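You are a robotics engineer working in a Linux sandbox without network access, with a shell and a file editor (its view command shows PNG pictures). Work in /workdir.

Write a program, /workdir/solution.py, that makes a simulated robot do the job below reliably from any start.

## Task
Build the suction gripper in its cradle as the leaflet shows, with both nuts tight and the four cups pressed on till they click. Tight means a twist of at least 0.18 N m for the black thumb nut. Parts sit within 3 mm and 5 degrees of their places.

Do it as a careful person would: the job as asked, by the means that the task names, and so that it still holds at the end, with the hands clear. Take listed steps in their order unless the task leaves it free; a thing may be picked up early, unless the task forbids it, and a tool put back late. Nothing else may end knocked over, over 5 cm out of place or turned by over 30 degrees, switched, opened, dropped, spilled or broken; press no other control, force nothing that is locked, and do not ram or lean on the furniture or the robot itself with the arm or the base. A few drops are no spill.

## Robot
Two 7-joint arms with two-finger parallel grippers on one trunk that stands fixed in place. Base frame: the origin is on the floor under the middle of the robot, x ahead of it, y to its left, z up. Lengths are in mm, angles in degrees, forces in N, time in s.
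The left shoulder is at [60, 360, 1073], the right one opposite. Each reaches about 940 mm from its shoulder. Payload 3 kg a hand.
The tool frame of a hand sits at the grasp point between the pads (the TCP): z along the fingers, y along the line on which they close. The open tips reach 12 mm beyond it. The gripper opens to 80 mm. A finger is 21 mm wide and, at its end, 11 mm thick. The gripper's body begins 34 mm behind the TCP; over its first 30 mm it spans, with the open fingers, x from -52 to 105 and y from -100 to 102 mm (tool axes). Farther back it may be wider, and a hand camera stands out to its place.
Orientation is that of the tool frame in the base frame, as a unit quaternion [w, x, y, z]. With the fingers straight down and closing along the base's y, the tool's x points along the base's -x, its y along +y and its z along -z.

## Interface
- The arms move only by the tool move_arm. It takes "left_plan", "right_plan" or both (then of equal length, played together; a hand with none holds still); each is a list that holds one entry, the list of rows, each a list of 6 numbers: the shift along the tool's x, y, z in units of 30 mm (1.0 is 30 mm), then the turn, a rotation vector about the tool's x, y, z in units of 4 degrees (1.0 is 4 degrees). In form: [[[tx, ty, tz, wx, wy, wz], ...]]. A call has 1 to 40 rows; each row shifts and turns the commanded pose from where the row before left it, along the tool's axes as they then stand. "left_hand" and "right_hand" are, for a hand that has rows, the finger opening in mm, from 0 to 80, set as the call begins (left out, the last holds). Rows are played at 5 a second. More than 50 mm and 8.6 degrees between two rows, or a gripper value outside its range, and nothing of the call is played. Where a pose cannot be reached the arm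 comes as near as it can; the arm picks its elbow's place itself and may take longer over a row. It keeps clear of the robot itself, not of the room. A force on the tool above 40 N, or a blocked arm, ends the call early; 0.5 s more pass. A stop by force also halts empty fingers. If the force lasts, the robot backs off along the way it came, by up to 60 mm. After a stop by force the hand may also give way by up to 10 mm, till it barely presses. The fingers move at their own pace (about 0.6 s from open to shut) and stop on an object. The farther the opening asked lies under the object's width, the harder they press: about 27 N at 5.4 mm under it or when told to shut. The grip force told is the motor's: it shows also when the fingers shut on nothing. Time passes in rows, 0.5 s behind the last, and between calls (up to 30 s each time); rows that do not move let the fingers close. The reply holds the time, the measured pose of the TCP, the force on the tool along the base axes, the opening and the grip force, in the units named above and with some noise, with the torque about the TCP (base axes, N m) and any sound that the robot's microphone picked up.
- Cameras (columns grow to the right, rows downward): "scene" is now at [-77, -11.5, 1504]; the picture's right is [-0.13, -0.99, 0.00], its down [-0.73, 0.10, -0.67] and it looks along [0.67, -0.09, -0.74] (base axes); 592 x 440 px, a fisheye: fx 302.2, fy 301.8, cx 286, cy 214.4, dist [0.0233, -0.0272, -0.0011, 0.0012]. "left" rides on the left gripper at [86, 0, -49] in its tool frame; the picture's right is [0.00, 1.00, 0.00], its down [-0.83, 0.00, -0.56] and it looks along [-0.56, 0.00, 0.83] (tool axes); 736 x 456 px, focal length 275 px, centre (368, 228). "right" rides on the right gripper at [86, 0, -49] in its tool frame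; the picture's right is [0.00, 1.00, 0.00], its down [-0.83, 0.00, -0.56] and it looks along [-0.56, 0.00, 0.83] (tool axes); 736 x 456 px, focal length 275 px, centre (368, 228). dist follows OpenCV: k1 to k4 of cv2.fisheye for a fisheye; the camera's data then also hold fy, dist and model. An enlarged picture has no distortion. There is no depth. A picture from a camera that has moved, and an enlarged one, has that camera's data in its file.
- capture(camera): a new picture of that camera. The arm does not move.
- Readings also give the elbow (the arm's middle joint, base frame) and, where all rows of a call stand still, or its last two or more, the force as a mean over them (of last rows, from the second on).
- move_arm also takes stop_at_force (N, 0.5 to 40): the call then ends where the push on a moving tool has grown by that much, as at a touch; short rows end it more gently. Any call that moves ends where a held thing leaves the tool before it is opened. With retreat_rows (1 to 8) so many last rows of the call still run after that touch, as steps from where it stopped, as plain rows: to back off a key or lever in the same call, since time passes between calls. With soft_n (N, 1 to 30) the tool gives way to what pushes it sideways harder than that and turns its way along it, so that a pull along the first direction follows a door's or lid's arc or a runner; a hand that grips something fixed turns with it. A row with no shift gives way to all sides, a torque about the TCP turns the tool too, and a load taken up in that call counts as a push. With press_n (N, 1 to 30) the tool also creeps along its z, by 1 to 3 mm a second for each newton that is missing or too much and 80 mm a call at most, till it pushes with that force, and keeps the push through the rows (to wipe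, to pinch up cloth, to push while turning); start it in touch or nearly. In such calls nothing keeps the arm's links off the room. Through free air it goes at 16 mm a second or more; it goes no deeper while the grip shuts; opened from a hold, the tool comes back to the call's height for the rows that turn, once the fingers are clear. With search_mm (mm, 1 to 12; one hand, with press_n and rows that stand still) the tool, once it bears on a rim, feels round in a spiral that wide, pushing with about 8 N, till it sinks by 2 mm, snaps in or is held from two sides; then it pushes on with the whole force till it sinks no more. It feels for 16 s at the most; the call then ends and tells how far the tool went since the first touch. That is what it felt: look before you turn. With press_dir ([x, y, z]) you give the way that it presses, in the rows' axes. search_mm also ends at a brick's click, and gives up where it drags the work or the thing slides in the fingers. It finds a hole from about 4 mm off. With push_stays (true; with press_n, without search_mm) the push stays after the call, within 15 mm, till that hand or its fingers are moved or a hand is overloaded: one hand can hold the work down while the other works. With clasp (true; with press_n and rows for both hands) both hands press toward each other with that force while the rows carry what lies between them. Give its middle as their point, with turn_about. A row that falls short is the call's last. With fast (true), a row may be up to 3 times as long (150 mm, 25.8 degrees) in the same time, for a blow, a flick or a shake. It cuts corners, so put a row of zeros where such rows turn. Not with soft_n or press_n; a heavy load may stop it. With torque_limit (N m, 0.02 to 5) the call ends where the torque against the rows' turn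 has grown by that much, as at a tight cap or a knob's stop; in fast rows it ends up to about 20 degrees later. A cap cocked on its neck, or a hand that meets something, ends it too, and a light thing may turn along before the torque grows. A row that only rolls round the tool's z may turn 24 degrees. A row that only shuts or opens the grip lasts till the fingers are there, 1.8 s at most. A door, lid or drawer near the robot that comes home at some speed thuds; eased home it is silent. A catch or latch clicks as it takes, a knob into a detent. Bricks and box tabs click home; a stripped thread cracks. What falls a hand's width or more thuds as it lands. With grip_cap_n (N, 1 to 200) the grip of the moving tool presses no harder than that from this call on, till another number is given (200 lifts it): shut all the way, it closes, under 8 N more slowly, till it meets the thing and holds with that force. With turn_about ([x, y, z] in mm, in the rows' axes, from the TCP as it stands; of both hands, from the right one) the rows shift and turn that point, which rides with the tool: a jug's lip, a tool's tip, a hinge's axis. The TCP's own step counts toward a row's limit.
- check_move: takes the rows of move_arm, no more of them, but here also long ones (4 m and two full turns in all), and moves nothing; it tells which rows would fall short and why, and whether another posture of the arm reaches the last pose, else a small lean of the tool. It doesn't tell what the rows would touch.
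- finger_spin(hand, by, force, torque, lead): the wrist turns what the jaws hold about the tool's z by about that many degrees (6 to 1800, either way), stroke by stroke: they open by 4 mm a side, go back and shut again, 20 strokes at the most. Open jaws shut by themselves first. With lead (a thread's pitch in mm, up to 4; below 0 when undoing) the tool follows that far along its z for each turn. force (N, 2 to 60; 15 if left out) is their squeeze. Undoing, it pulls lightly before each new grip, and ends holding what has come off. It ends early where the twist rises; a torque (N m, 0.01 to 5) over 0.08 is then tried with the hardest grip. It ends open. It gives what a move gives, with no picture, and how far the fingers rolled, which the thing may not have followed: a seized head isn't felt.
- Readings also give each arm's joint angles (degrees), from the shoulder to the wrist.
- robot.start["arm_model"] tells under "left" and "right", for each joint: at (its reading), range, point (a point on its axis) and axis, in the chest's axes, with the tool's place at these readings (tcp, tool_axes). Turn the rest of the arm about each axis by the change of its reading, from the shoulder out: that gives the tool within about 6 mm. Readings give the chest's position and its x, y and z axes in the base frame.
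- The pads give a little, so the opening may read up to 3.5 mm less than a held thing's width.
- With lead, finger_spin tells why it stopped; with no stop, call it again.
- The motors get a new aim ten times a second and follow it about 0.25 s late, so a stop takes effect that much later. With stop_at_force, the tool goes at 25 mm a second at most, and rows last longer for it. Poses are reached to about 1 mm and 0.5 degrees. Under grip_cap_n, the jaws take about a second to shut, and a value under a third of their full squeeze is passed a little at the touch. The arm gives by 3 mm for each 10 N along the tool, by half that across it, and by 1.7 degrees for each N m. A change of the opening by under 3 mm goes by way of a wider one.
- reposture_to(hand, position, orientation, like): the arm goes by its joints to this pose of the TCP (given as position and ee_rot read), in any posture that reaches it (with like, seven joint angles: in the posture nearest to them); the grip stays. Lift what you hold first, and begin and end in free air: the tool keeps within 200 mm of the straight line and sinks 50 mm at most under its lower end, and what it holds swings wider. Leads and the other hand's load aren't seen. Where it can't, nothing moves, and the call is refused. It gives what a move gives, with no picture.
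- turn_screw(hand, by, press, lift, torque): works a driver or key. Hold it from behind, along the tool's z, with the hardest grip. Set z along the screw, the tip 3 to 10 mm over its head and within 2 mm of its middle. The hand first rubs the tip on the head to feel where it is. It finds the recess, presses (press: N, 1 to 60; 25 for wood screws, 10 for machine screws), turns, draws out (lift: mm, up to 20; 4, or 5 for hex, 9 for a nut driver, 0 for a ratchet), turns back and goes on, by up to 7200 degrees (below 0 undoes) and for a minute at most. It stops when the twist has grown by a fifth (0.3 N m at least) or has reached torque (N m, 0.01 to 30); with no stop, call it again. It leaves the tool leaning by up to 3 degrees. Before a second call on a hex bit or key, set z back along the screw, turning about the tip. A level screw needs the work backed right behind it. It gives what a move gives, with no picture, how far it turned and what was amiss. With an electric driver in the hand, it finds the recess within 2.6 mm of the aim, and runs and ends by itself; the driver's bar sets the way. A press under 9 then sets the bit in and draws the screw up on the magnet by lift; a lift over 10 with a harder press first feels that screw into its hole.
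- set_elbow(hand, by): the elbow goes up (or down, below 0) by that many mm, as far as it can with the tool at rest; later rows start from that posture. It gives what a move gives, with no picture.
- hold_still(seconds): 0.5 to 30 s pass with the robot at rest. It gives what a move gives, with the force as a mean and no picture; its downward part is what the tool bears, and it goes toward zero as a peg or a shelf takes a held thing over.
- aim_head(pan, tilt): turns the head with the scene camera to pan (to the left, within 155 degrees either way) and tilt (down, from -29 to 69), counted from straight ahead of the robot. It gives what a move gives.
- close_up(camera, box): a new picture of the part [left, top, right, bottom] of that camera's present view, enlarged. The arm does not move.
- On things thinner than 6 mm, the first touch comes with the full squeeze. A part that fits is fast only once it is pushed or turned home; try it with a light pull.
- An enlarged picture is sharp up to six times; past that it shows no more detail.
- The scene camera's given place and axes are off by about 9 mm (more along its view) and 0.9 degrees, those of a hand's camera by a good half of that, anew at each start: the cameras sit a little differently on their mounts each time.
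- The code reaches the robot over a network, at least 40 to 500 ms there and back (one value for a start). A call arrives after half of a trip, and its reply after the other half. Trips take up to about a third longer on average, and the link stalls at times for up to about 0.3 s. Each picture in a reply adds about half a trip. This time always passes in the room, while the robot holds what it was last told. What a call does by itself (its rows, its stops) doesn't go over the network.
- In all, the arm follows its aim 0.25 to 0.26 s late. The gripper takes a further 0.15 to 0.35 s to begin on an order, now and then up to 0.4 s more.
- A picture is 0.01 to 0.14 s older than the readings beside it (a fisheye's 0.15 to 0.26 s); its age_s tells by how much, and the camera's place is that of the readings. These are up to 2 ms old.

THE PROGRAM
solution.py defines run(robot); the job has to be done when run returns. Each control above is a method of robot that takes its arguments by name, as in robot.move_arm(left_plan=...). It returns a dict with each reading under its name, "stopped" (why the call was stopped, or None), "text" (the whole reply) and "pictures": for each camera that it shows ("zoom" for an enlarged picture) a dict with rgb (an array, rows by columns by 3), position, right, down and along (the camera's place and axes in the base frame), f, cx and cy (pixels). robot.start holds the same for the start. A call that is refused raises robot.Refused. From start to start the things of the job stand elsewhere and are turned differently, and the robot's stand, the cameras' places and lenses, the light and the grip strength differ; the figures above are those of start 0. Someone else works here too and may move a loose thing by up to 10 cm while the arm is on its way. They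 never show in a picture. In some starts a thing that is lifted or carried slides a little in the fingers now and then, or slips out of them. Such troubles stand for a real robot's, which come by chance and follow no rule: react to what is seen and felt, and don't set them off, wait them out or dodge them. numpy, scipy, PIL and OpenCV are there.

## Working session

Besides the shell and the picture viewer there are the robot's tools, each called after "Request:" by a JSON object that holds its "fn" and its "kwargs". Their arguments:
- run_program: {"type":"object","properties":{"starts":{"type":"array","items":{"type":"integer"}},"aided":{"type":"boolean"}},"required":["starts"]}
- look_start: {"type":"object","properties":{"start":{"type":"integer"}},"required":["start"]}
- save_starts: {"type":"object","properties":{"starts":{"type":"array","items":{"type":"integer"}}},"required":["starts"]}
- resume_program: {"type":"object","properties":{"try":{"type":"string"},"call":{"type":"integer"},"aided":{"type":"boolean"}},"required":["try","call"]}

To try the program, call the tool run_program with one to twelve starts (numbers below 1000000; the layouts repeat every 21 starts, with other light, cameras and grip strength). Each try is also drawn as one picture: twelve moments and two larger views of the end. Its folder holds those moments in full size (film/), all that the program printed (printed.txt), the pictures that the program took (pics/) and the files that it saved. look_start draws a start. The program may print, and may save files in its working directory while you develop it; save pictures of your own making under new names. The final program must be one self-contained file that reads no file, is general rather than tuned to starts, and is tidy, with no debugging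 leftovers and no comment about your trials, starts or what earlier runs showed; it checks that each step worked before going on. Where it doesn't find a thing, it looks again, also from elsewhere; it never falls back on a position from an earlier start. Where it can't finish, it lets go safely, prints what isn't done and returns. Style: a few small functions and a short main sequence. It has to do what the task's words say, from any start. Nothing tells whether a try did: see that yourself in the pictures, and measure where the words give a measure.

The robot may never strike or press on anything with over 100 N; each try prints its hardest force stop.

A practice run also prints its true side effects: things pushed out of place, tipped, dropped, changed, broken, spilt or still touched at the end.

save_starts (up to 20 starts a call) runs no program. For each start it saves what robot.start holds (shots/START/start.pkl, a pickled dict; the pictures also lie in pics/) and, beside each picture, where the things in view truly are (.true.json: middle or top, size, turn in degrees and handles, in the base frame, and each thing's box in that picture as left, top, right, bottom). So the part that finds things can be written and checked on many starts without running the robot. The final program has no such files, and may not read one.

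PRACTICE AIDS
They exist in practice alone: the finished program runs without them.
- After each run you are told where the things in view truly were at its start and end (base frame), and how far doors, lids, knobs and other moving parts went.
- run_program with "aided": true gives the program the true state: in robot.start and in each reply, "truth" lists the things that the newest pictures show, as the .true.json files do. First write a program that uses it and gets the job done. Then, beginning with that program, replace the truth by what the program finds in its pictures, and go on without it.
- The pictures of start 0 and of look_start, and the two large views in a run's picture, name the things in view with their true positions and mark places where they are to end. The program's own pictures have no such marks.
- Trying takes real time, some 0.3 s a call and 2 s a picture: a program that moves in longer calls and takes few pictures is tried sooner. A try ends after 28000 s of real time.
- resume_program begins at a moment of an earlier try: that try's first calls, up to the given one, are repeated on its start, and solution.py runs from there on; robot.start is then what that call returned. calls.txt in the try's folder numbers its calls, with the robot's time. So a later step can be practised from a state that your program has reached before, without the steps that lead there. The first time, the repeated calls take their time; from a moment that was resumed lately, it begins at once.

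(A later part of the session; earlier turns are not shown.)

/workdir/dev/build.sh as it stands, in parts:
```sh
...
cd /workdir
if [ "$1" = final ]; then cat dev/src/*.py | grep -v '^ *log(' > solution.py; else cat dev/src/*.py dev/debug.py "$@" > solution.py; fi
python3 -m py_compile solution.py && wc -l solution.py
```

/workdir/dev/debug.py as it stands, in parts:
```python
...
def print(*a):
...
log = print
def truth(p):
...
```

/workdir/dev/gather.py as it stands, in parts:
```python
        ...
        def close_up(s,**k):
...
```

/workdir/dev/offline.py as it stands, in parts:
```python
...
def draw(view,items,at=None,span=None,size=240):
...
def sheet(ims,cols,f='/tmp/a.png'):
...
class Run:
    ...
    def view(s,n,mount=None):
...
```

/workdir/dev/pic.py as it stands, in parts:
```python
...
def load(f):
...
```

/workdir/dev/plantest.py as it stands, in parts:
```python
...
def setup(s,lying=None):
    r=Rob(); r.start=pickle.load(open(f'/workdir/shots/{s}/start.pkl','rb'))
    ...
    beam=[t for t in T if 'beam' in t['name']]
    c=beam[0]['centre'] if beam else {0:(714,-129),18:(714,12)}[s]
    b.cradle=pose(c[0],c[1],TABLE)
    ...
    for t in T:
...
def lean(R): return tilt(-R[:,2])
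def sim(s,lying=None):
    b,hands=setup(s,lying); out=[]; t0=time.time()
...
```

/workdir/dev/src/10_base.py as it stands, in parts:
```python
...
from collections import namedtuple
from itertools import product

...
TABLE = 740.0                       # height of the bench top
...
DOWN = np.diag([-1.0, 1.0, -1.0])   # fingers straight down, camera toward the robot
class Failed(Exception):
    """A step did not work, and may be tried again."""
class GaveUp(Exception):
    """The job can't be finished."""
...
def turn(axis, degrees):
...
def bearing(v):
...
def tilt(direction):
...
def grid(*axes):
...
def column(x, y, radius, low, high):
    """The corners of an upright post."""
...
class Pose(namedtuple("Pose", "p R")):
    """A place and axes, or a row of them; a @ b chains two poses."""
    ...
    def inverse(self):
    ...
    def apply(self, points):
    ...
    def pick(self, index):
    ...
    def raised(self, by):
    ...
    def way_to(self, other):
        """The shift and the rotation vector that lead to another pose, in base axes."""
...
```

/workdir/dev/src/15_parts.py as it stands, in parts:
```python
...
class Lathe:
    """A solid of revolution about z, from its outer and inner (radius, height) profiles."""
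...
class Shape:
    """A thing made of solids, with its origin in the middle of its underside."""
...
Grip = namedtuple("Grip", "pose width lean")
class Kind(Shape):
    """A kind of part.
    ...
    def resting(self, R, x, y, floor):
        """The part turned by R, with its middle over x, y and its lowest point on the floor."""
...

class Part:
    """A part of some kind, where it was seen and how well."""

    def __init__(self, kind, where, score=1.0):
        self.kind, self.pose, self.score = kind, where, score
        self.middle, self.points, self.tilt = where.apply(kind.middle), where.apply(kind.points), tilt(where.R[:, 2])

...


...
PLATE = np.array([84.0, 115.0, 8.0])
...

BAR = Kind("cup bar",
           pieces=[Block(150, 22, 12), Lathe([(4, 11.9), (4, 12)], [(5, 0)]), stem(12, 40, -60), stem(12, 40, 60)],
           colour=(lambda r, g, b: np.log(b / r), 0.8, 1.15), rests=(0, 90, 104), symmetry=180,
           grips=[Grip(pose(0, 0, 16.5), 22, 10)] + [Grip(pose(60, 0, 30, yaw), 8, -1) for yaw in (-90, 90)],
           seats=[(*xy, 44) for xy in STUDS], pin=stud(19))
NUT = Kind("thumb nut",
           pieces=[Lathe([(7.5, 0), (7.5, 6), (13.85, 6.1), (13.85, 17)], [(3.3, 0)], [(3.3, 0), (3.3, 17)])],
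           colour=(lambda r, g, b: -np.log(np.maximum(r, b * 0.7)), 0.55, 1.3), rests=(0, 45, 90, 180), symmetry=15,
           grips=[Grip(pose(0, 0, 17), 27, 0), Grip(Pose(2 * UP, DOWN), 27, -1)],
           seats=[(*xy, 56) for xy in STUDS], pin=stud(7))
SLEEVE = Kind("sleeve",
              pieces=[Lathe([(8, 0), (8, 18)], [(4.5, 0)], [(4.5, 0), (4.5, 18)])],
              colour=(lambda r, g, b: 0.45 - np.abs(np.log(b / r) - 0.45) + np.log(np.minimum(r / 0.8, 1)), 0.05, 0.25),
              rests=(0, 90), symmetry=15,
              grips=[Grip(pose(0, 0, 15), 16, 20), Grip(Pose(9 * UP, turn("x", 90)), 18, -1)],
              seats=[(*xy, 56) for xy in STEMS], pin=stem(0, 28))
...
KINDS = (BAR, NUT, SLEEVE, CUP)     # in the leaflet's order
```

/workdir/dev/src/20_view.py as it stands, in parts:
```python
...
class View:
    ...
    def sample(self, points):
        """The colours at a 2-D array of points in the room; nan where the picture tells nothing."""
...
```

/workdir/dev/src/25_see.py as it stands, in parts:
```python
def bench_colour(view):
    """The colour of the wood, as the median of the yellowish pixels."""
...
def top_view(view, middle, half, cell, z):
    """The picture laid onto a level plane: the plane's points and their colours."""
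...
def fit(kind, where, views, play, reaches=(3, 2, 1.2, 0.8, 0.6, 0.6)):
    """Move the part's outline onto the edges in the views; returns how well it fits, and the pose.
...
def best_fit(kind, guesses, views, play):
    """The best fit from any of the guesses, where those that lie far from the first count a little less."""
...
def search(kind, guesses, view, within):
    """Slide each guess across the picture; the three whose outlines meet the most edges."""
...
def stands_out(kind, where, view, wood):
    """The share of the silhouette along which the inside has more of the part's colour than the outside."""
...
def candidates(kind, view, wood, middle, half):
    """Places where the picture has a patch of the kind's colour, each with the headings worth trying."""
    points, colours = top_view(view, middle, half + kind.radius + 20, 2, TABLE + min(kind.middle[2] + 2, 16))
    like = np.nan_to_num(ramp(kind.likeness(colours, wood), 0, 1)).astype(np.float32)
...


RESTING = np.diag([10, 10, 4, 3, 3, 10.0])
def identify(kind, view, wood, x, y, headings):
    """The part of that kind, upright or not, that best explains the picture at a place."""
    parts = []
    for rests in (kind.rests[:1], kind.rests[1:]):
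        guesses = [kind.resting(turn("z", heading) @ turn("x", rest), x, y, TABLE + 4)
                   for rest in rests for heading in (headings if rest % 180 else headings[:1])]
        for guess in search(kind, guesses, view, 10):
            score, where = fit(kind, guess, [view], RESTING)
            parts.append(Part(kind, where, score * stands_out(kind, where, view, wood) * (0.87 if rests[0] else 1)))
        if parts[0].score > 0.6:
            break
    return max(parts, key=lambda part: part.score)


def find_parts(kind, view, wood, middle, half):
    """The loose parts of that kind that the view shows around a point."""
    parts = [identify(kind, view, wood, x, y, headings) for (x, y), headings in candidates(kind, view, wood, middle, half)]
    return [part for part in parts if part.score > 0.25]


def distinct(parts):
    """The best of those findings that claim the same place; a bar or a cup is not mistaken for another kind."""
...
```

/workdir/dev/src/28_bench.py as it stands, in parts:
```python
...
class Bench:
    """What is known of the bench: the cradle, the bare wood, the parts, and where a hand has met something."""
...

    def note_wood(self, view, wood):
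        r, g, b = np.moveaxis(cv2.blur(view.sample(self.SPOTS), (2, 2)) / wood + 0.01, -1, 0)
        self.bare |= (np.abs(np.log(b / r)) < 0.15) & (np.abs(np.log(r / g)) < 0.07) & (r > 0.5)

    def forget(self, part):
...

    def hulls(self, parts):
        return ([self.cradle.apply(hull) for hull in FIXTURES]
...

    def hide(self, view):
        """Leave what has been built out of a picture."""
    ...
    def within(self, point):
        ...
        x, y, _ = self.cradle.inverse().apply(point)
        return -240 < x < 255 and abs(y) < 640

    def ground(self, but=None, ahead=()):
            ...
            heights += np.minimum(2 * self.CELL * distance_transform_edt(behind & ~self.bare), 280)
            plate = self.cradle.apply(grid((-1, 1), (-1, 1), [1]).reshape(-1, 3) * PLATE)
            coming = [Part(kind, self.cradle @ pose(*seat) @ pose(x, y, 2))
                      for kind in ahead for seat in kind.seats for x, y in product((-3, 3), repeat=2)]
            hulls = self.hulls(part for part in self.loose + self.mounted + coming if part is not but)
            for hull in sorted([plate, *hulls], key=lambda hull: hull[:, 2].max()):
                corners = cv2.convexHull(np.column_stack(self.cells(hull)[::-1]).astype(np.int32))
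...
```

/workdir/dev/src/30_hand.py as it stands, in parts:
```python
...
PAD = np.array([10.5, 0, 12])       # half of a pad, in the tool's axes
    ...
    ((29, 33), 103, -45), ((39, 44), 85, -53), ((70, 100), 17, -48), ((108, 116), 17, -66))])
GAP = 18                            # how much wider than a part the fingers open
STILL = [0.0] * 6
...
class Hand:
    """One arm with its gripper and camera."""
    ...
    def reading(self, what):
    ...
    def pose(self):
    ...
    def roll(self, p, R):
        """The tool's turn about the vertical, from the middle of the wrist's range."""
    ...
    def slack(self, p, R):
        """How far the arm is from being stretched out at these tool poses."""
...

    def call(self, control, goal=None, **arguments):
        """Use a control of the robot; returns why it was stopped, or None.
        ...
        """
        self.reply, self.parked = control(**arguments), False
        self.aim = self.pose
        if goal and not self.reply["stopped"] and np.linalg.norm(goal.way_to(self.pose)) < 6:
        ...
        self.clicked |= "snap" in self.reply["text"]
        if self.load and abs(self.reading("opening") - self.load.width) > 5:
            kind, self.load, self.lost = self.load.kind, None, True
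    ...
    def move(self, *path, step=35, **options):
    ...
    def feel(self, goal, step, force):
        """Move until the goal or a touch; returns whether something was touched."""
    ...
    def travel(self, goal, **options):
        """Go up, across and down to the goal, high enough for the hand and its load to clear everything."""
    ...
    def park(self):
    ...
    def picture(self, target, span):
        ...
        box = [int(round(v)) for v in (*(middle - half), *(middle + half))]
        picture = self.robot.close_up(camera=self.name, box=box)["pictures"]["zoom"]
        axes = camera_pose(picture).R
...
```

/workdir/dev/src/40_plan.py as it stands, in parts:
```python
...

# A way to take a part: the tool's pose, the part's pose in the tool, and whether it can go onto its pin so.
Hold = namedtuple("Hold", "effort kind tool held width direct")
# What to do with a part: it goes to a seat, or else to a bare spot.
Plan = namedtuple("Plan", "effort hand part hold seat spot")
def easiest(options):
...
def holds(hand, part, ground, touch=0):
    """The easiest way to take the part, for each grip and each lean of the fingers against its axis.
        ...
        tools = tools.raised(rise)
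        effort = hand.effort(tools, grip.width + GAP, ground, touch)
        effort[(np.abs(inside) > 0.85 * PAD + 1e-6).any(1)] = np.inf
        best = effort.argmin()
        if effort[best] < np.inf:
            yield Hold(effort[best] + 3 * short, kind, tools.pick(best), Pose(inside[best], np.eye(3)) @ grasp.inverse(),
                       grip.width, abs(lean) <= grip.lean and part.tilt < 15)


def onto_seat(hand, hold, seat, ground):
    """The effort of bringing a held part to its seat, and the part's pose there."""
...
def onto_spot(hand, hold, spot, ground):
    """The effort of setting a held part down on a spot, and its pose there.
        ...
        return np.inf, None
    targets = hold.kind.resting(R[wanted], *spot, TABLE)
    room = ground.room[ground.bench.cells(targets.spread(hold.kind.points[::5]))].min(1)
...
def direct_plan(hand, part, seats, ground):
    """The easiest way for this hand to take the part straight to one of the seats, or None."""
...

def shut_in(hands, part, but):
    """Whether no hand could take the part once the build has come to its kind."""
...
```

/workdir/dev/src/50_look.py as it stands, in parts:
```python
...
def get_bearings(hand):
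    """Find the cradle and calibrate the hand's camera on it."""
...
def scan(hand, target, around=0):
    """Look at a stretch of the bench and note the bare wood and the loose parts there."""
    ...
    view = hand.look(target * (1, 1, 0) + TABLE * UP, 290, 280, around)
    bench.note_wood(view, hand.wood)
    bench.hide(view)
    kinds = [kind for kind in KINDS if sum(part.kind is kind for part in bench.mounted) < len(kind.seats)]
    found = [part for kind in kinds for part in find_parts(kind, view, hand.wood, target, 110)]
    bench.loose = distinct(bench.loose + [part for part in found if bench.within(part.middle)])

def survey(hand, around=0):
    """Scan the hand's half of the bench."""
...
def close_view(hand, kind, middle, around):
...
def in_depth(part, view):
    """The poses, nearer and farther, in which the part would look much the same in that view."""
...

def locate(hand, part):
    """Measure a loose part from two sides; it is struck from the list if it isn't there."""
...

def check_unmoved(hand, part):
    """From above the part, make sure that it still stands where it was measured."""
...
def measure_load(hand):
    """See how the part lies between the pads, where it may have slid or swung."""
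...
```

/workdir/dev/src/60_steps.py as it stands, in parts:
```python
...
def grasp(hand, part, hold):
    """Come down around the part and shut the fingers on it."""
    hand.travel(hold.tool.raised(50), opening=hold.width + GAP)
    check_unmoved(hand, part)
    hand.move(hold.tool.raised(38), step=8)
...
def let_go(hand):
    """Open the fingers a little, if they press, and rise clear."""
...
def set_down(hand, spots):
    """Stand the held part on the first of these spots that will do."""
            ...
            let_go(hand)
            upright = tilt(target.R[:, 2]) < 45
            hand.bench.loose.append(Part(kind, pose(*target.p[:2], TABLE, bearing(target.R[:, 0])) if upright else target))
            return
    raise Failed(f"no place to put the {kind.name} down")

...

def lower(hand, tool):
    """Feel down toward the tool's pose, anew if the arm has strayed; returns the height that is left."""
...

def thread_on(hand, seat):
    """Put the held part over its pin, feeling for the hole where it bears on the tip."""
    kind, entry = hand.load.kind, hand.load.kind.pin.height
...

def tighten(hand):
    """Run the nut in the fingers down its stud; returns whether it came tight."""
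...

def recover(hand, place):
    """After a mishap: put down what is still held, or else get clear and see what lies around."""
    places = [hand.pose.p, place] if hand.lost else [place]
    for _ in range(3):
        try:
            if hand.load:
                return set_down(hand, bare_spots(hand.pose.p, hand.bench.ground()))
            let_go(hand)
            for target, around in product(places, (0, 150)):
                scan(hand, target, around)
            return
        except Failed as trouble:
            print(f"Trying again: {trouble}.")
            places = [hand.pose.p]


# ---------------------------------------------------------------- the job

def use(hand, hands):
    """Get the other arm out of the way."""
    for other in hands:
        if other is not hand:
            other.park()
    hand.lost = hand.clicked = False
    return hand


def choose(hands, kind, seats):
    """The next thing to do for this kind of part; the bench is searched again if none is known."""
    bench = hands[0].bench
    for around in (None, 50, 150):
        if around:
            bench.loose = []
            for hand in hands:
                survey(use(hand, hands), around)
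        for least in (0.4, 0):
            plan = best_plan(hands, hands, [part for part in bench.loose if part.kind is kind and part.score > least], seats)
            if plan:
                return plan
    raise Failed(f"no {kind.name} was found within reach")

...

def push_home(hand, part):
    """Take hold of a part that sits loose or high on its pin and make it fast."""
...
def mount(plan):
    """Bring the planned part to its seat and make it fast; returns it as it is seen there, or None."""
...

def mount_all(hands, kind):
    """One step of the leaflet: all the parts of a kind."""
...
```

```bash
cd /workdir && cp -r dev/src dev/src_017 && python3 - <<'E'
import re
def sub(f,a,b):
    f='dev/src/'+f; s=open(f).read(); assert s.count(a)==1,(f,a,s.count(a)); open(f,'w').write(s.replace(a,b))
sub('10_base.py','from itertools import product','from itertools import islice, product')
# parts
sub('15_parts.py','''class Part:
    """A part of some kind, where it was seen and how well."""

    def __init__(self, kind, where, score=1.0):''','''class Part:
    """A part of some kind, where it was seen and how well."""
    SURE, MEASURED = 0.5, 1.0

    def __init__(self, kind, where, score=SURE):''')
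sub('15_parts.py','''

BAR = Kind(''','''
# The plates on which a part may stand: the cradle's, and the two with pegs that are screwed on beside it.
PLATES = [grid((x - a, x + a), (y - b, y + b), [PLATE[2]]).reshape(-1, 3)
          for x, y, a, b in ((0, 0, *PLATE[:2]), (80, 260, 50, 50), (70, -280, 60, 60))]
PEGS = [column(x + i * a, y + j * a, 3.5, 8, 17)
        for x, y, a in ((80, 260, 30), (70, -280, 38)) for i, j in product((-1, 1), repeat=2)]

BAR = Kind(''')
sub('15_parts.py','Grip(pose(0, 0, 16.5), 22, 10)','Grip(pose(0, 0, 15), 22, 10)')
# see
sub('25_see.py','''    points, colours = top_view(view, middle, half + kind.radius + 20, 2, TABLE + min(kind.middle[2] + 2, 16))''',
'''    level = TABLE + min(kind.hulls[0][:, 2].mean() + 2, 16)
    points, colours = top_view(view, middle, half + kind.radius + 20, 2, level)''')
sub('25_see.py','''    """The part of that kind, upright or not, that best explains the picture at a place."""
    parts = []
    for rests in (kind.rests[:1], kind.rests[1:]):
        guesses = [kind.resting(turn("z", heading) @ turn("x", rest), x, y, TABLE + 4)
                   for rest in rests for heading in (headings if rest % 180 else headings[:1])]
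        for guess in search(kind, guesses, view, 10):
            score, where = fit(kind, guess, [view], RESTING)
            parts.append(Part(kind, where, score * stands_out(kind, where, view, wood) * (0.87 if rests[0] else 1)))
        if parts[0].score > 0.6:
            break
    return max(parts, key=lambda part: part.score)
''','''    """The upright part that best explains the picture at a place and, unless that fits well, the best fallen one."""
    for rests in (kind.rests[:1], kind.rests[1:]):
        guesses = [kind.resting(turn("z", heading) @ turn("x", rest), x, y, TABLE + 2)
                   for rest in rests for heading in (headings if rest % 180 else headings[:1])]
        score, where = max((fit(kind, guess, [view], RESTING) for guess in search(kind, guesses, view, 12)),
                           key=lambda found: found[0])
        if kind is not BAR:
            score *= stands_out(kind, where, view, wood)
        yield Part(kind, where, score * (0.85 if rests[0] else 1))
        if score > 0.6:
            return
''')
sub('25_see.py','''    parts = [identify(kind, view, wood, x, y, headings) for (x, y), headings in candidates(kind, view, wood, middle, half)]
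    return [part for part in parts if part.score > 0.25]''','''    return [part for place, headings in candidates(kind, view, wood, middle, half)
            for part in identify(kind, view, wood, *place, headings) if part.score > 0.25]''')
# bench
sub('28_bench.py','''    def note_wood(self, view, wood):
        r, g, b = np.moveaxis(cv2.blur(view.sample(self.SPOTS), (2, 2)) / wood + 0.01, -1, 0)''','''    def note_wood(self, view):
        colours = cv2.blur(np.nan_to_num(view.sample(self.SPOTS)), (2, 2))
        r, g, b = np.moveaxis(colours / bench_colour(view) + 0.01, -1, 0)''')
sub('28_bench.py','''    def hulls(self, parts):''','''    def missing(self, kind):
        """Whether a part of that kind is neither mounted nor known to lie somewhere."""
        return sum(part.kind is kind and part.score >= Part.SURE for part in self.loose + self.mounted) < len(kind.seats)

    def hulls(self, parts):''')
sub('28_bench.py','-240 < x < 255','-195 < x < 255')
sub('28_bench.py','''            plate = self.cradle.apply(grid((-1, 1), (-1, 1), [1]).reshape(-1, 3) * PLATE)
''','')
sub('28_bench.py','sorted([plate, *hulls], key','sorted([*map(self.cradle.apply, PLATES + PEGS), *hulls], key')
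# hand
sub('30_hand.py','''        self.reply, self.parked = control(**arguments), False
''','''        self.reply, self.parked = self.ask(control, **arguments), False
''')
sub('30_hand.py','''    def call(self, control, goal=None, **arguments):''','''    def ask(self, control, **arguments):
        try:
            return control(**arguments)
        except self.robot.Refused as refusal:
            raise Failed(f"the robot refused: {refusal}") from None

    def call(self, control, goal=None, **arguments):''')
sub('30_hand.py','self.robot.close_up(camera=self.name, box=box)','self.ask(self.robot.close_up, camera=self.name, box=box)')
sub('30_hand.py','''        if self.load and abs(self.reading("opening") - self.load.width) > 5:''','''        if self.load and (abs(self.reading("opening") - self.load.width) > 5 or "left the tool" in self.reply["text"]):''')
sub('30_hand.py','GAP = 18                            # how much wider than a part the fingers open','GAP, TIGHT_GAP = 18, 9              # how much wider than a part the fingers open')
# plan
sub('40_plan.py','''# A way to take a part: the tool's pose, the part's pose in the tool, and whether it can go onto its pin so.
Hold = namedtuple("Hold", "effort kind tool held width direct")''','''# A way to take a part: the tool's pose, the part's pose in the tool, and whether it can go onto its pin so.
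Hold = namedtuple("Hold", "effort kind tool held width opening direct")''')
sub('40_plan.py','''        effort = hand.effort(tools, grip.width + GAP, ground, touch)
        effort[(np.abs(inside) > 0.85 * PAD + 1e-6).any(1)] = np.inf
        best = effort.argmin()
        if effort[best] < np.inf:
            yield Hold(effort[best] + 3 * short, kind, tools.pick(best), Pose(inside[best], np.eye(3)) @ grasp.inverse(),
                       grip.width, abs(lean) <= grip.lean and part.tilt < 15)
''','''        for gap in (GAP, TIGHT_GAP):
            effort = hand.effort(tools, grip.width + gap, ground, touch) + 3 * short + 2 * (GAP - gap)
            effort[(np.abs(inside) > 0.85 * PAD + 1e-6).any(1)] = np.inf
            best = effort.argmin()
            if effort[best] < np.inf:
                yield Hold(effort[best], kind, tools.pick(best), Pose(inside[best], np.eye(3)) @ grasp.inverse(),
                           grip.width, grip.width + gap, abs(lean) <= grip.lean and part.tilt < 15)
                break
''')
s=open('dev/src/40_plan.py').read()
s=s[:s.index('def shut_in')]+'''def in_the_way(hands, part, but):
    """Whether the part stands so near the cradle that it could not be taken to a seat when its turn comes."""
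    bench, kind = hands[0].bench, part.kind
    if kind is BAR or np.linalg.norm(part.middle - bench.cradle.p) > 220:
        return False
    ground = bench.ground(but, ahead=KINDS[:KINDS.index(kind) + 1])
    return not any(direct_plan(hand, part, kind.seats, ground) for hand in hands)


def bare_spots(near, ground):
    """Spots of bare wood, the near and roomy ones first."""
    spots, room = Bench.SPOTS[::12, ::12].reshape(-1, 3), ground.room[::12, ::12].ravel()
    spots, room = spots[room > 34], room[room > 34]
    return spots[np.argsort(np.linalg.norm(spots - near, axis=1) - 6 * np.minimum(room, 60))]


def relay_plan(hand, hands, part, seats, ground):
    """An easy way for this hand to stand the part where some hand can take it to one of the seats, or None."""
    def plan(spot):
        there = Part(part.kind, pose(*spot, bearing(part.pose.R[:, 0])))
        takers = [other for other in hands if other.slack(there.middle, DOWN) > 10]
        if any(direct_plan(other, there, seats, ground) for other in takers) and not in_the_way(takers, there, part):
            return easiest(Plan(hold.effort + onto_spot(hand, hold, spot, ground)[0], hand, part, hold, None, spot)
                           for hold in ways)

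    ways = list(holds(hand, part, ground))
    spots = [spot for spot in bare_spots(part.middle, ground) if ways and hand.slack(spot, DOWN) > -40]
    return easiest(islice(filter(None, map(plan, spots[:250])), 3))


def best_plan(hands, kind, seats):
    """What to do next so that a part of this kind gets to one of the seats, or None."""
    def tries(parts):
        return [(hand, part, ground) for part in parts for ground in [bench.ground(but=part)] for hand in hands]

    bench = hands[0].bench
    near = tries(part for part in bench.loose if in_the_way(hands, part, part))
    due = tries(part for part in bench.loose if part.kind is kind)
    return (easiest(direct_plan(hand, part, seats, ground) for hand, part, ground in near if part.kind is kind)
            or easiest(relay_plan(hand, hands, part, part.kind.seats, ground) for hand, part, ground in near)
            or easiest(direct_plan(hand, part, seats, ground) for hand, part, ground in due)
            or easiest(relay_plan(hand, hands, part, seats, ground) for hand, part, ground in due))
'''
s=s.replace('hold.kind.resting(R[wanted], *spot, TABLE)','hold.kind.resting(R[wanted], *spot)')
open('dev/src/40_plan.py','w').write(s)
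# look
sub('50_look.py','''    bench.note_wood(view, hand.wood)
    bench.hide(view)
    kinds = [kind for kind in KINDS if sum(part.kind is kind for part in bench.mounted) < len(kind.seats)]
    found = [part for kind in kinds for part in find_parts(kind, view, hand.wood, target, 110)]
''','''    bench.note_wood(view)
    bench.hide(view)
    found = [part for kind in filter(bench.missing, KINDS) for part in find_parts(kind, view, hand.wood, target, 110)]
''')
s=open('dev/src/50_look.py').read()
a,b=s.index('def locate'),s.index('def check_unmoved')
s=s[:a]+'''def settled(kind, where):
    """A measured pose, made to rest on the bench or on a plate where it nearly does."""
    if kind is SLEEVE and where.R[2, 2] < 0:
        where = where @ Pose(2 * kind.middle, DOWN)
    R = turn("z", bearing(where.R[:, 0])) if tilt(where.R[:, 2]) < 4 else where.R
    low = where.apply(kind.points)[:, 2].min()
    floor = TABLE if low < TABLE + 4 else TABLE + PLATE[2] if low < TABLE + 12 else low
    return kind.resting(R, *where.apply(kind.middle)[:2], floor)


def locate(hand, part):
    """Measure a loose part from two sides; returns whether it is there, and else strikes it from the list."""
    bench, kind, views, found = hand.bench, part.kind, [], []
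    bench.forget(part)
    for around in (0, 150, 75):
        views.append(close_view(hand, kind, part.middle, around))
        found += [in_depth(seen, views[-1]) for seen in find_parts(kind, views[-1], hand.wood, part.middle, 10)]
        if len(views) > 1 and found:
            break
    score, where = max((best_fit(kind, guesses, views, RESTING) for guesses in found), key=lambda f: f[0], default=(0, None))
    log("locate", kind.name, score, len(found), where and where.apply(kind.middle), where and tilt(where.R[:, 2]), truth(part.middle))
    if score > 0.45:
        bench.loose = distinct(bench.loose + [Part(kind, settled(kind, where), Part.MEASURED)])
    return score > 0.45


'''+s[b:]
open('dev/src/50_look.py','w').write(s)
# steps
sub('60_steps.py','opening=hold.width + GAP)\n    check_unmoved','opening=hold.opening)\n    check_unmoved')
sub('60_steps.py','''            upright = tilt(target.R[:, 2]) < 45
            hand.bench.loose.append(Part(kind, pose(*target.p[:2], TABLE, bearing(target.R[:, 0])) if upright else target))
            return
    raise Failed(f"no place to put the {kind.name} down")''','''            upright = tilt(target.R[:, 2]) < 45
            hand.bench.loose.append(Part(kind, pose(*target.p[:2], TABLE, bearing(target.R[:, 0])) if upright else target))
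            return
    raise Failed(f"there is no place to put the {kind.name} down")''')
s=open('dev/src/60_steps.py').read()
a,b=s.index('def lower'),s.index('def tighten')
s=s[:a]+'''def peck(hand, tool):
    """Feel down toward the tool's pose from just above the pin; returns how far the tool stays from there."""
    hand.move(tool.raised(hand.load.kind.pin.height + 3), step=3)
    hand.feel(tool.raised(-2), 1.5, 4)
    log("  felt", hand.pose.p - tool.p, hand.reading("contact_force"), hand.reply["stopped"] and "stopped")
    return hand.pose.p - tool.p


def start_nut(hand, tool):
    """Set the nut on the tip of its stud, anew if the arm has strayed; returns whether it can be spun on."""
    if tilt(-tool.R[:, 2]) > 3 or np.linalg.norm(hand.load.held.p[:2]) > 2:
        return False
    return any(np.hypot(x, y) < 0.9 and gap < NUT.pin.height + 2 for x, y, gap in (peck(hand, tool) for _ in range(4)))


def slide_on(hand, tool):
    """Slide the held part down its pin, a little to the side where it bears on the tip; returns whether it went on."""
    for offset in ((0, 0, 0), (0, 0, 0), (1.2, 0, 0), (-1.2, 0, 0), (0, 1.2, 0), (0, -1.2, 0)):
        gap = peck(hand, Pose(tool.p + offset, tool.R))[2]
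        if gap > 4:
            hand.feel(hand.pose.raised(-gap - 2), 1.5, 10)
            log("  pushed", hand.pose.p - tool.p, hand.reading("contact_force"))
        if hand.pose.p[2] - tool.p[2] < hand.load.kind.pin.height - 4:
            return True
    return False


def put_on(hand, seat):
    """Carry the held part to its seat and put it over the pin."""
    kind = hand.load.kind
    for _ in range(2):
        effort, target = onto_seat(hand, hand.load, seat, hand.bench.ground())
        if effort == np.inf:
            break
        hand.travel((target @ hand.load.held.inverse()).raised(kind.pin.height + 14))
        measure_load(hand)
        tool = target @ hand.load.held.inverse()
        hand.move(tool.raised(kind.pin.height + 8), step=3)
        if (start_nut if kind is NUT else slide_on)(hand, tool):
            return
    raise Failed(f"the {kind.name} did not go onto its pin")


'''+s[b:]
a,b=s.index('def recover'),s.index('def push_home')
s=s[:a]+'''def recover(hand, place):
    """After a mishap: put down what is still held, or else get clear and see what lies around."""
    places = [hand.pose.p, place] if hand.lost else [place]
    for _ in range(3):
        try:
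            if hand.load:
                return set_down(hand, bare_spots(hand.pose.p, hand.bench.ground()))
            let_go(hand)
            for target, around in product(places, (0, 150)):
                scan(hand, target, around)
            return
        except Failed as trouble:
            print(f"Trying again: {trouble}.")
            places = [hand.pose.p]
    raise GaveUp(f"the {hand.name} hand can't get free")


# ---------------------------------------------------------------- the job

def use(hand, hands):
    """Get the other arm out of the way."""
    for other in hands:
        if other is not hand:
            other.park()
    hand.lost = hand.clicked = False
    return hand


def take_stock(hands):
    """Look closely at the likeliest doubtful findings till all parts are accounted for, and strike the rest."""
    bench = hands[0].bench
    doubtful = [part for part in bench.loose if part.score < Part.SURE]
    bench.loose = [part for part in bench.loose if part.score >= Part.SURE]
    for kind in KINDS:
        for part in [part for part in doubtful if part.kind is kind][:4]:
            if bench.missing(kind):
                locate(use(min(hands, key=lambda hand: np.linalg.norm(hand.shoulder - part.middle)), hands), part)


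def choose(hands, kind, seats):
    """The next thing to do for this kind of part; the bench is searched again if there is nothing."""
    bench = hands[0].bench
    for around in (None, 50, 150):
        if around:
            log("RESURVEY", [(part.kind.name[-3:], part.middle[:2].round().astype(int).tolist(), round(part.score, 2), round(part.tilt)) for part in bench.loose])
            bench.loose = [part for part in bench.loose if part.kind is not kind]
            for hand in hands:
                survey(use(hand, hands), around)
        take_stock(hands)
        plan = best_plan(hands, kind, seats)
        if plan:
            return plan
    raise GaveUp(f"no {kind.name} was found within reach")


'''+s[b:]
s=s.replace('thread_on(hand, seat)\n        fast','put_on(hand, seat)\n        fast')
a=s.index('def mount_all')
s=s[:a]+'''def carry_out(plan):
    """Measure the part if that is still to do, or else move it as planned; returns it if it is mounted now."""
    hand, part = plan.hand, plan.part
    if part.score < Part.MEASURED:
        if not locate(hand, part):
            raise Failed(f"the {part.kind.name} is not where it was")
        return None
    log("PLAN", part.kind.name, hand.name, plan.seat or plan.spot[:2], "e%d lean%d roll%d slack%d open%d" % (plan.effort, tilt(-plan.hold.tool.R[:, 2]), hand.roll(*plan.hold.tool), hand.slack(*plan.hold.tool), plan.hold.opening))
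    if plan.seat:
        return mount(plan)
    grasp(hand, part, plan.hold)
    return set_down(hand, [plan.spot])


def mount_all(hands, kind):
    """One step of the leaflet: all the parts of a kind."""
    seats = list(kind.seats)
    for _ in range(60):
        plan = choose(hands, kind, seats)
        hand = use(plan.hand, hands)
        try:
            if part := carry_out(plan):
                hand.bench.mounted.append(part)
                seats.remove(plan.seat)
        except Failed as trouble:
            print(f"Trying again: {trouble}.")
            recover(hand, plan.part.middle)
        if not seats:
            return
    raise GaveUp(f"a {kind.name} could not be mounted")


def withdraw(hand):
    """Put down what the hand still holds and take the arm away."""
    try:
        if hand.load:
            recover(hand, hand.pose.p)
        hand.park()
    except (Failed, GaveUp) as trouble:
        print(f"The {hand.name} arm is not clear: {trouble}.")


def run(robot):
    bench = Bench()
    hands = [Hand(robot, bench, name) for name in ("left", "right")]
    try:
        for hand in hands:
            get_bearings(use(hand, hands))
            survey(hand)
        for kind in KINDS:
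            mount_all(hands, kind)
        print("The suction gripper is built.")
    except (Failed, GaveUp) as trouble:
        print(f"Not finished: {trouble}.")
    for hand in hands:
        withdraw(hand)
'''
open('dev/src/60_steps.py','w').write(s)
E
dev/build.sh; export OMP_NUM_THREADS=1; (python3 dev/surveytest.py 017_start{0,3,5,6,7,8} > /tmp/o1 2>&1 &  python3 dev/surveytest.py 017_start{12,13,14,17,18,19} > /tmp/o2 2>&1; wait); cat /tmp/o1 /tmp/o2 | cut -c1-260
```

```text
1330 solution.py
start0 12 54s b60 b72 c70 c82 c83 c87 n54 n56 s54 s57 s61 s70 
      FALSE eve [ 39 220  10] t90 0.36; FALSE eve [ 55 301  10] t88 0.32; FALSE eve [120 301  10] t91 0.31; FALSE eve [ 34 301  10] t89 0.30
start3 12 59s b55 b57 c50 c78 c81 c81 n51 n57 s37 s60 s62 s66 
      FALSE nut [ 66 101  14] t46 0.29; FALSE nut [66 18 14] t46 0.25
start5 12 51s b73 b83 c82 c84 c84 c85 n60 s66 s69 s69 s71 
      MISS nut [639 345 748] t0 (as nut d1 t89 0.35); FALSE nut [  66 -102   14] t46 0.32; FALSE eve [ 38 300  11] t90 0.28; FALSE eve [-133  233   11] t90 0.27; FALSE nut [ 66 -47  14] t46 0.25
start6 12 52s b63 b82 c46 c74 c74 c76 n37 n61 s46 s68 s72 s80 
      FALSE nut [ 66 107  15] t92 0.30
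start7 12 34s b51 b68 c49 c79 c81 c83 n47 n53 s53 s62 s69 s73 
      FALSE nut [ -74 -107   16] t92 0.37; FALSE nut [  57 -107   16] t91 0.36; FALSE eve [ -3 321  10] t90 0.35; FALSE eve [130 174  10] t90 0.31; FALSE eve [ 32 301  10] t91 0.28; FALSE eve [-20 215   9] t90 0.28; FALSE eve [ 63 301  10] t92 0.28; FALSE nut 
start8 12 41s b58 b75 c82 c83 c84 c85 n45 n46 s48 s61 s68 s68 
      FALSE nut [  66 -107   16] t93 0.35; FALSE nut [ 66 103  14] t47 0.33; FALSE nut [ 66 -47  14] t45 0.26; FALSE nut [66 41 14] t47 0.25; FALSE nut [ 66 -11  14] t47 0.25
start12 12 48s b60 b76 c64 c77 c78 c78 n31 n48 s59 s71 s73 s85 
      FALSE nut [ 67 101  14] t46 0.33; FALSE nut [66 47 14] t46 0.25
start13 12 53s b69 b85 c77 c80 c83 c83 n31 n59 s57 s69 s72 s74 
      FALSE eve [ 39 300  11] t90 0.44; FALSE nut [  65 -108   17] t93 0.35
start14 12 53s b60 b77 c73 c76 c79 c81 n37 n47 s53 s54 s57 s71 
      FALSE nut [  67 -101   14] t47 0.31; FALSE nut [67  8 14] t47 0.25
start17 12 59s b59 b81 c73 c76 c79 c84 n42 n49 s46 s53 s57 s66 
      FALSE eve [-36 316  10] t90 0.36; FALSE eve [ -76 -214   11] t91 0.34; FALSE nut [  66 -104   14] t47 0.33; FALSE nut [ 66 101  14] t46 0.31; FALSE eve [-39 342  11] t90 0.28
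start18 12 26s b82 b83 c82 c83 c84 c84 n56 n62 s66 s70 s74 s75 
      FALSE eve [131 160  10] t89 0.36
start19 12 31s b74 b79 c66 c80 c81 c84 n45 n61 s79 s80 s81 s81 
      FALSE nut [67 -2 14] t47 0.26
```

```bash
cd /workdir && cat > /tmp/p.py <<'E'
exec(open('/workdir/dev/offline.py').read())
ims=[]
for s,n,c in ((8,27,(919,-389,740)),(5,72,(639,345,740)),(5,75,(639,345,740)),(5,76,None),(18,58,(749,-31,796))):
    r=Run(f'017_start{s}'); v=r.view(n); kind=NUT
    true=pose(*c) if c else v.tcp@v.held
    sc,w=best_fit(kind,[true@pose(x,y,0) for x,y in product((0,-1.5,1.5),repeat=2)],[v],np.diag([10,10,.05,.1,.1,10]))
    print(sc,(v.camera.p-w.p).round())
    v.image=np.clip((v.image/255)**0.6*300,0,255)
    ims+=[draw(v,[],w.apply(kind.middle),42,270),draw(v,[(kind,w,'')],w.apply(kind.middle),42,270)]
sheet(ims[0::2]+ims[1::2],5)
E
OMP_NUM_THREADS=1 python3 /tmp/p.py
```

```text
0.47309520559817286 [-209.   51.  229.]
0.6747941950101856 [ 94.  51. 186.]
0.6743983220890907 [-56.  57. 121.]
0.6351786221651263 [-20.  78.  69.]
0.32171009137175166 [-15. -82.  87.]
```

View /tmp/a.png

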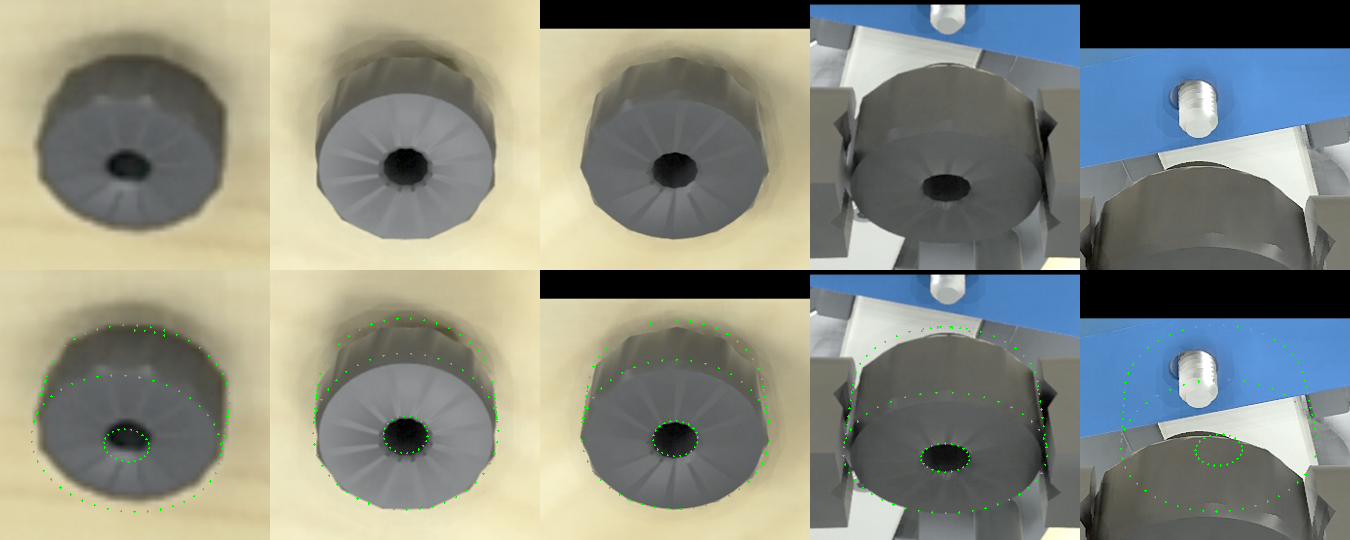

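```bash
cd /workdir && cat > /tmp/p.py <<'E'
exec(open('/workdir/dev/offline.py').read())
import re
data=[]
for s in (0,5,7,8,14,17,18):
    r=Run(f'017_start{s}')
    for l in open(r.d+'/log.txt'):
        mm=re.search(r' p(\d+) .*\] locate thumb nut \S+ \d \[\s*(\S+)\s+(\S+)\s+(\S+?)\s*\]',l)
        if mm:
            n=int(mm[1]); c=(float(mm[2]),float(mm[3]),740)
            data.append((pose(*c),[r.view(n-1),r.view(n),r.view(n+3)],r.view(n+4) if r.meta[n+4]['held'] else None))
def mk(outer,holes): 
    k=Shape([Lathe(outer,[(3.3,0)],holes)]); return k
def ev(name,k):
    S=[];Z=[];L=[]
    for c,V,h in data:
        S+=[best_fit(k,[c@pose(x,y,0) for x,y in ((0,0),(1,0),(-1,0))],[v],np.diag([3,3,.05,.1,.1,1]))[0] for v in V]
        sc,w=best_fit(k,[c.raised(z) for z in (0,-1,1)],V[:2],np.diag([3,3,3,.1,.1,1])); Z.append(w.p[2]-740)
        if h: 
            g=h.tcp@h.held; sc,w=best_fit(k,[g.raised(z) for z in (0,-1.4,1.4)],[h],block_diag(h.tcp.R*(.7,.5,1.5),h.tcp.R*(1,2,.5))); L.append([sc,*h.held.way_to(h.tcp.inverse()@w)[[0,2,4]]])
    print(name,'%.3f z %.2f'%(np.mean(S),np.mean(Z)),np.mean(L,0),flush=True)
H=[(3.3,0),(3.3,17)]
ev('now',NUT)
for R,z0,z1,R1 in eval(sys.argv[1]):
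    ev((R,z0,z1,R1),mk([(7.5,0),(7.5,z0-.1),(R,z0),(R1,z1)],H))
E
export OMP_NUM_THREADS=1; (python3 /tmp/p.py "[(13.6,7,17,13.6),(13.6,8,17,13.6),(13.6,7,16.5,13.6),(13.3,7,17,13.3),(13.3,6,17,13.3)]" & python3 /tmp/p.py "[(13.6,7,17,13.2),(13.6,7.5,16.5,13.4),(13.85,8,17,13.2),(13.85,8,16.3,13.85),(13.3,7.5,17,13.6)]"; wait)
```

```text
now 0.685 z -1.16 [ 0.68 -0.12 -0.16 -0.15]
now 0.685 z -1.16 [ 0.68 -0.12 -0.16 -0.15]
(13.6, 7, 17, 13.2) 0.813 z -0.39 [ 0.76 -0.08 -0.31 -0.46]
(13.6, 7, 17, 13.6) 0.757 z -0.86 [ 0.75 -0.11 -0.08 -0.41]
(13.6, 7.5, 16.5, 13.4) 0.715 z -0.35 [ 0.68  0.01 -0.26 -0.78]
(13.6, 8, 17, 13.6) 0.761 z -0.93 [ 0.69 -0.06 -0.03 -1.09]
(13.85, 8, 17, 13.2) 0.801 z -0.40 [ 0.7  -0.09 -0.27 -1.  ]
(13.6, 7, 16.5, 13.6) 0.764 z -0.61 [ 0.73 -0.17 -0.33 -1.13]
(13.85, 8, 16.3, 13.85) 0.786 z -0.77 [ 0.65 -0.04 -0.18 -0.84]
(13.3, 7, 17, 13.3) 0.768 z -0.62 [ 0.74 -0.05 -0.22 -0.94]
(13.3, 7.5, 17, 13.6) 0.753 z -0.93 [ 0.73 -0.   -0.04 -1.26]
(13.3, 6, 17, 13.3) 0.772 z -0.48 [ 0.75 -0.11 -0.41  0.1 ]
```

```bash
cd /workdir && export OMP_NUM_THREADS=1; (python3 /tmp/p.py "[(13.6,7,17,13.0),(13.6,6.5,17,13.0),(13.4,6.5,17,13.0),(13.4,7,17,12.8),(13.6,7,17,12.7)]" & python3 /tmp/p.py "[(13.85,7,17,13.0),(13.6,7.5,17,13.0),(13.3,6.5,17,13.1),(13.3,6.1,17,12.9),(13.5,6.8,17,13.1)]"; wait)
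```

```text
now 0.685 z -1.16 [ 0.68 -0.12 -0.16 -0.15]
now 0.685 z -1.16 [ 0.68 -0.12 -0.16 -0.15]
(13.6, 7, 17, 13.0) 0.811 z -0.38 [ 0.77 -0.04 -0.44 -0.53]
(13.85, 7, 17, 13.0) 0.805 z -0.27 [ 0.78 -0.12 -0.44 -0.29]
(13.6, 6.5, 17, 13.0) 0.803 z -0.26 [ 0.78 -0.15 -0.48 -0.18]
(13.6, 7.5, 17, 13.0) 0.792 z -0.44 [ 0.72 -0.05 -0.35 -1.01]
(13.4, 6.5, 17, 13.0) 0.808 z -0.35 [ 0.78 -0.08 -0.46 -0.21]
(13.3, 6.5, 17, 13.1) 0.809 z -0.32 [ 0.77 -0.05 -0.42 -0.13]
(13.4, 7, 17, 12.8) 0.748 z -0.76 [ 0.74  0.02 -0.42 -0.89]
(13.3, 6.1, 17, 12.9) 0.777 z -0.45 [ 0.77 -0.12 -0.54 -0.46]
(13.6, 7, 17, 12.7) 0.711 z -0.78 [ 0.75 -0.01 -0.55 -0.86]
(13.5, 6.8, 17, 13.1) 0.816 z -0.31 [ 0.77 -0.07 -0.4  -0.27]
```

```bash
cd /workdir && sed -i 's/(7.5, 0), (7.5, 6), (13.85, 6.1), (13.85, 17)/(7.5, 0), (7.5, 6.7), (13.5, 6.8), (13.1, 17)/' dev/src/15_parts.py && python3 - <<'E'
s=open('/workdir/dev/plantest.py').read()
s=s[:s.index('def sim(')]+'''def sim(s,lying=None,shake=None):
    b,hands=setup(s,lying); out=[]; t0=time.time()
    import os
    f=f'/tmp/bench_017_start{s}.pkl'
    if os.path.exists(f): b.bare=pickle.load(open(f,'rb'))[2]
    if shake: shake(b)
    for k in KINDS:
        seats=list(k.seats); n=0
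        while seats and n<12:
            n+=1
            p=best_plan(hands,k,seats)
            if not p: out.append(f'NOPLAN {k.name} {[((q.middle-b.cradle.p).round(),round(q.tilt)) for q in b.loose if q.kind is k]}'); break
            g=b.ground(but=p.part); b.loose.remove(p.part); c=p.part.kind.name.split()[-1][0]+p.hand.name[0].upper()+'%.0f'%lean(p.hold.tool.R)+'!'*(p.hold.opening<p.hold.width+GAP)
            if p.seat:
                seats.remove(p.seat); b.mounted.append(Part(k,b.cradle@pose(*p.seat))); out.append(c)
            else:
                e,t=onto_spot(p.hand,p.hold,p.spot,g); up=tilt(t.R[:,2])<45
                b.loose.append(Part(p.part.kind,pose(*p.spot,bearing(t.R[:,0])) if up else t))
                out.append(f'[{c}w{p.hold.width} s{p.hand.slack(*p.hold.tool):.0f} {p.part.middle[0]:.0f},{p.part.middle[1]:.0f}>{lean((t@p.hold.held.inverse()).R):.0f}/{tilt(t.R[:,2]):.0f} @{p.spot[0]:.0f},{p.spot[1]:.0f}]')
        if n==12: out.append('LOOP')
    print(s,'%.0fs'%(time.time()-t0),' '.join(out),flush=True)
if __name__=='__main__':
    for s in map(int,sys.argv[1:]): sim(s)
'''
s=s.replace('18:(714,12)','18:(749,47)')
open('/workdir/dev/plantest.py','w').write(s)
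import pickle,numpy as np,cv2
ims=[pickle.load(open(f'/tmp/bench_017_start{s}.pkl','rb'))[2][::-1,::-1][40:380].astype(np.uint8)*255 for s in (0,6,12,17,8,19)]
cv2.imwrite('/tmp/a.png',np.vstack([np.hstack(ims[i:i+2]) for i in (0,2,4)]))
E
export OMP_NUM_THREADS=1; (python3 dev/plantest.py 0 1 2 3 4 5 6 7 8 9 > /tmp/o1 2>&1 &  python3 dev/plantest.py 10 11 12 13 14 15 16 17 18 19 > /tmp/o2 2>&1; wait); cat /tmp/o1 /tmp/o2
```

```text
0 31s [sR30w16 s15 844,-15>30/0 @684,112] [cR18w38 s188 709,-336>10/70 @588,-320] bR0 bL0 nL0 nR0 sR0 sR0 sR0 sR0 cR0 cR0 cR20 [cR17w38 s265 588,-320>40/20 @612,-320] cR0
1 24s bL0 bL10 nL0 nR0 sL0 sL0 sR0 sL10 cR0 cR10 cR20 [cR20w38 s7 885,-171>20/0 @660,-128] cL0
2 35s bR0 bL0 nL0 nR0 sL0 sR0 sL0 [sL0w16 s10 828,194>0/0 @636,160] sR0 cL0 cR0 cR0 cR10
3 33s [sR30w16 s151 605,93>40/20 @564,64] bR0 [bL10w8 s9 885,334>10/0 @828,400] bL0 nR0 nL0 sR0 sR0 sL0 sL20 cL0 cR0 cR0 [cR30w38 s18 903,-218>30/0 @804,-152] cR20
4 22s [sL10w16 s22 828,123>10/0 @756,184] bL0 bR0 nL0 nR0 sL0 sL0 sL0 sL20 cR0 cR0 cR0 cR20
5 35s bR0 bL0 nL0 nR0 sL0 sL0 sL10 [sL40w16 s14 903,151>40/0 @636,136] sR0 cR0 cR0 cR20 [cR30w38 s8 926,-397>30/0 @804,-512] cR20
6 50s [sL0w16 s141 677,146>0/0 @612,64] [sL10w16 s13 847,167>10/70 @780,208] [sL14w16 s15 780,208>0/70 @708,304] bL0 bR0 nL0 nR0 sL0 sL0 sL0 [sL41w16 s31 708,304>30/0 @708,304] sL20 cR0 cR0 cR10 [cR0w38 s98 757,-378>0/0 @588,-200] cL0
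7 26s bL0 bR10 nL0 nR0 sR0 sL10 sL20 [sL30w16 s7 875,71>30/0 @612,40] sR0 cR0 cR0 [cR40w38 s11 921,-493>40/0 @804,-560] cR0 [cR10w38 s14 860,-410>10/70 @804,-560] [cR17w38 s17 804,-560>40/20 @804,-560] cR0
8 17s bR0 bR0 nL0 [nR30w27 s10 919,-389>30/0 @828,-512] nR0 sL0 sL0 sL0 sR20 cR0 cR0 cR0 cR20
9 16s bR0 bL0 nR0 [nL10w27 s15 871,338>10/0 @828,376] nL0 sL0 sL0 sL0 sL20 cR0 cR0 cR0 cR20
10 24s bL0 bR0 nR0 nL0 sL0 sL0 sL0 [sL30w16 s4 925,287>30/0 @804,400] sL20 cR0 cR0 cR0 [cR30w38 s5 919,-226>30/0 @804,-152] cR20
11 25s bR0 bL0 nR0 [nR10w27 s27 848,-247>10/0 @660,-248] nR0 sL0 sL0 sR0 sL20 cR0 cR0 cR0 cR20
12 49s bL0 [bR0w8 s131 741,-113>0/0 @588,-128] bL0 nL0 nR0 sL0 sL0 sL0 sR10 cR0 cR0 [cR30w38 s18 883,-122>30/0 @828,-320] cR10 [cR40w38 s10 931,-205>40/0 @588,-128] cL0
13 27s bR10! [bL0w8 s198 641,86>0/0 @612,136] bR0 nL0 nR0 sR0 sL0 sL0 [sL40w16 s4 913,118>40/0 @612,184] sR0 cR0 cR0 cR0 cR10
14 27s [sL0w16 s46 770,122>0/0 @636,232] bL0 bL10! nR0 nL0 sL0 sL0 sL0 sL20 cR0 cR0 cR10 cR20
15 17s bL10 bL10 nL0 nR0 sL0 sL0 sL0 sL20 cR0 cR0 cR0 [cR30w38 s19 904,-223>30/0 @804,-152] cR20
16 37s bL0 bL0 nL0 nL0 sL0 sL0 sL10 sL20 cR0 cL0 cR20 [cR0w38 s150 700,-282>0/0 @588,-200] cL0
17 46s [sL0w16 s13 824,197>0/0 @684,304] bL0 bL0 nR0 nL0 sL0 sR0 sL0 [sL40w16 s3 946,422>40/0 @828,472] sL10 cR0 cL0 cR10 [cR20w38 s12 849,-81>20/0 @564,112] cL0
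18 32s [cR20w38 s26 844,-92>20/0 @804,-128] bR0 bL0 nL0 nR0 sL0 sL0 sL0 sL20 cR0 cR0 cR10 [cR30w38 s10 921,-287>30/0 @612,-80] cL0
19 36s [cR0w38 s138 612,-4>0/0 @636,-104] [cR10w38 s12 789,-32>10/0 @780,-80] bR0 [bL0w8 s119 790,277>0/0 @828,232] bL0 nL0 nR0 sL0 sL0 sL0 sL10 cR0 cL0 cR10 [cR40w38 s7 901,-120>40/0 @660,-104] cL0
```

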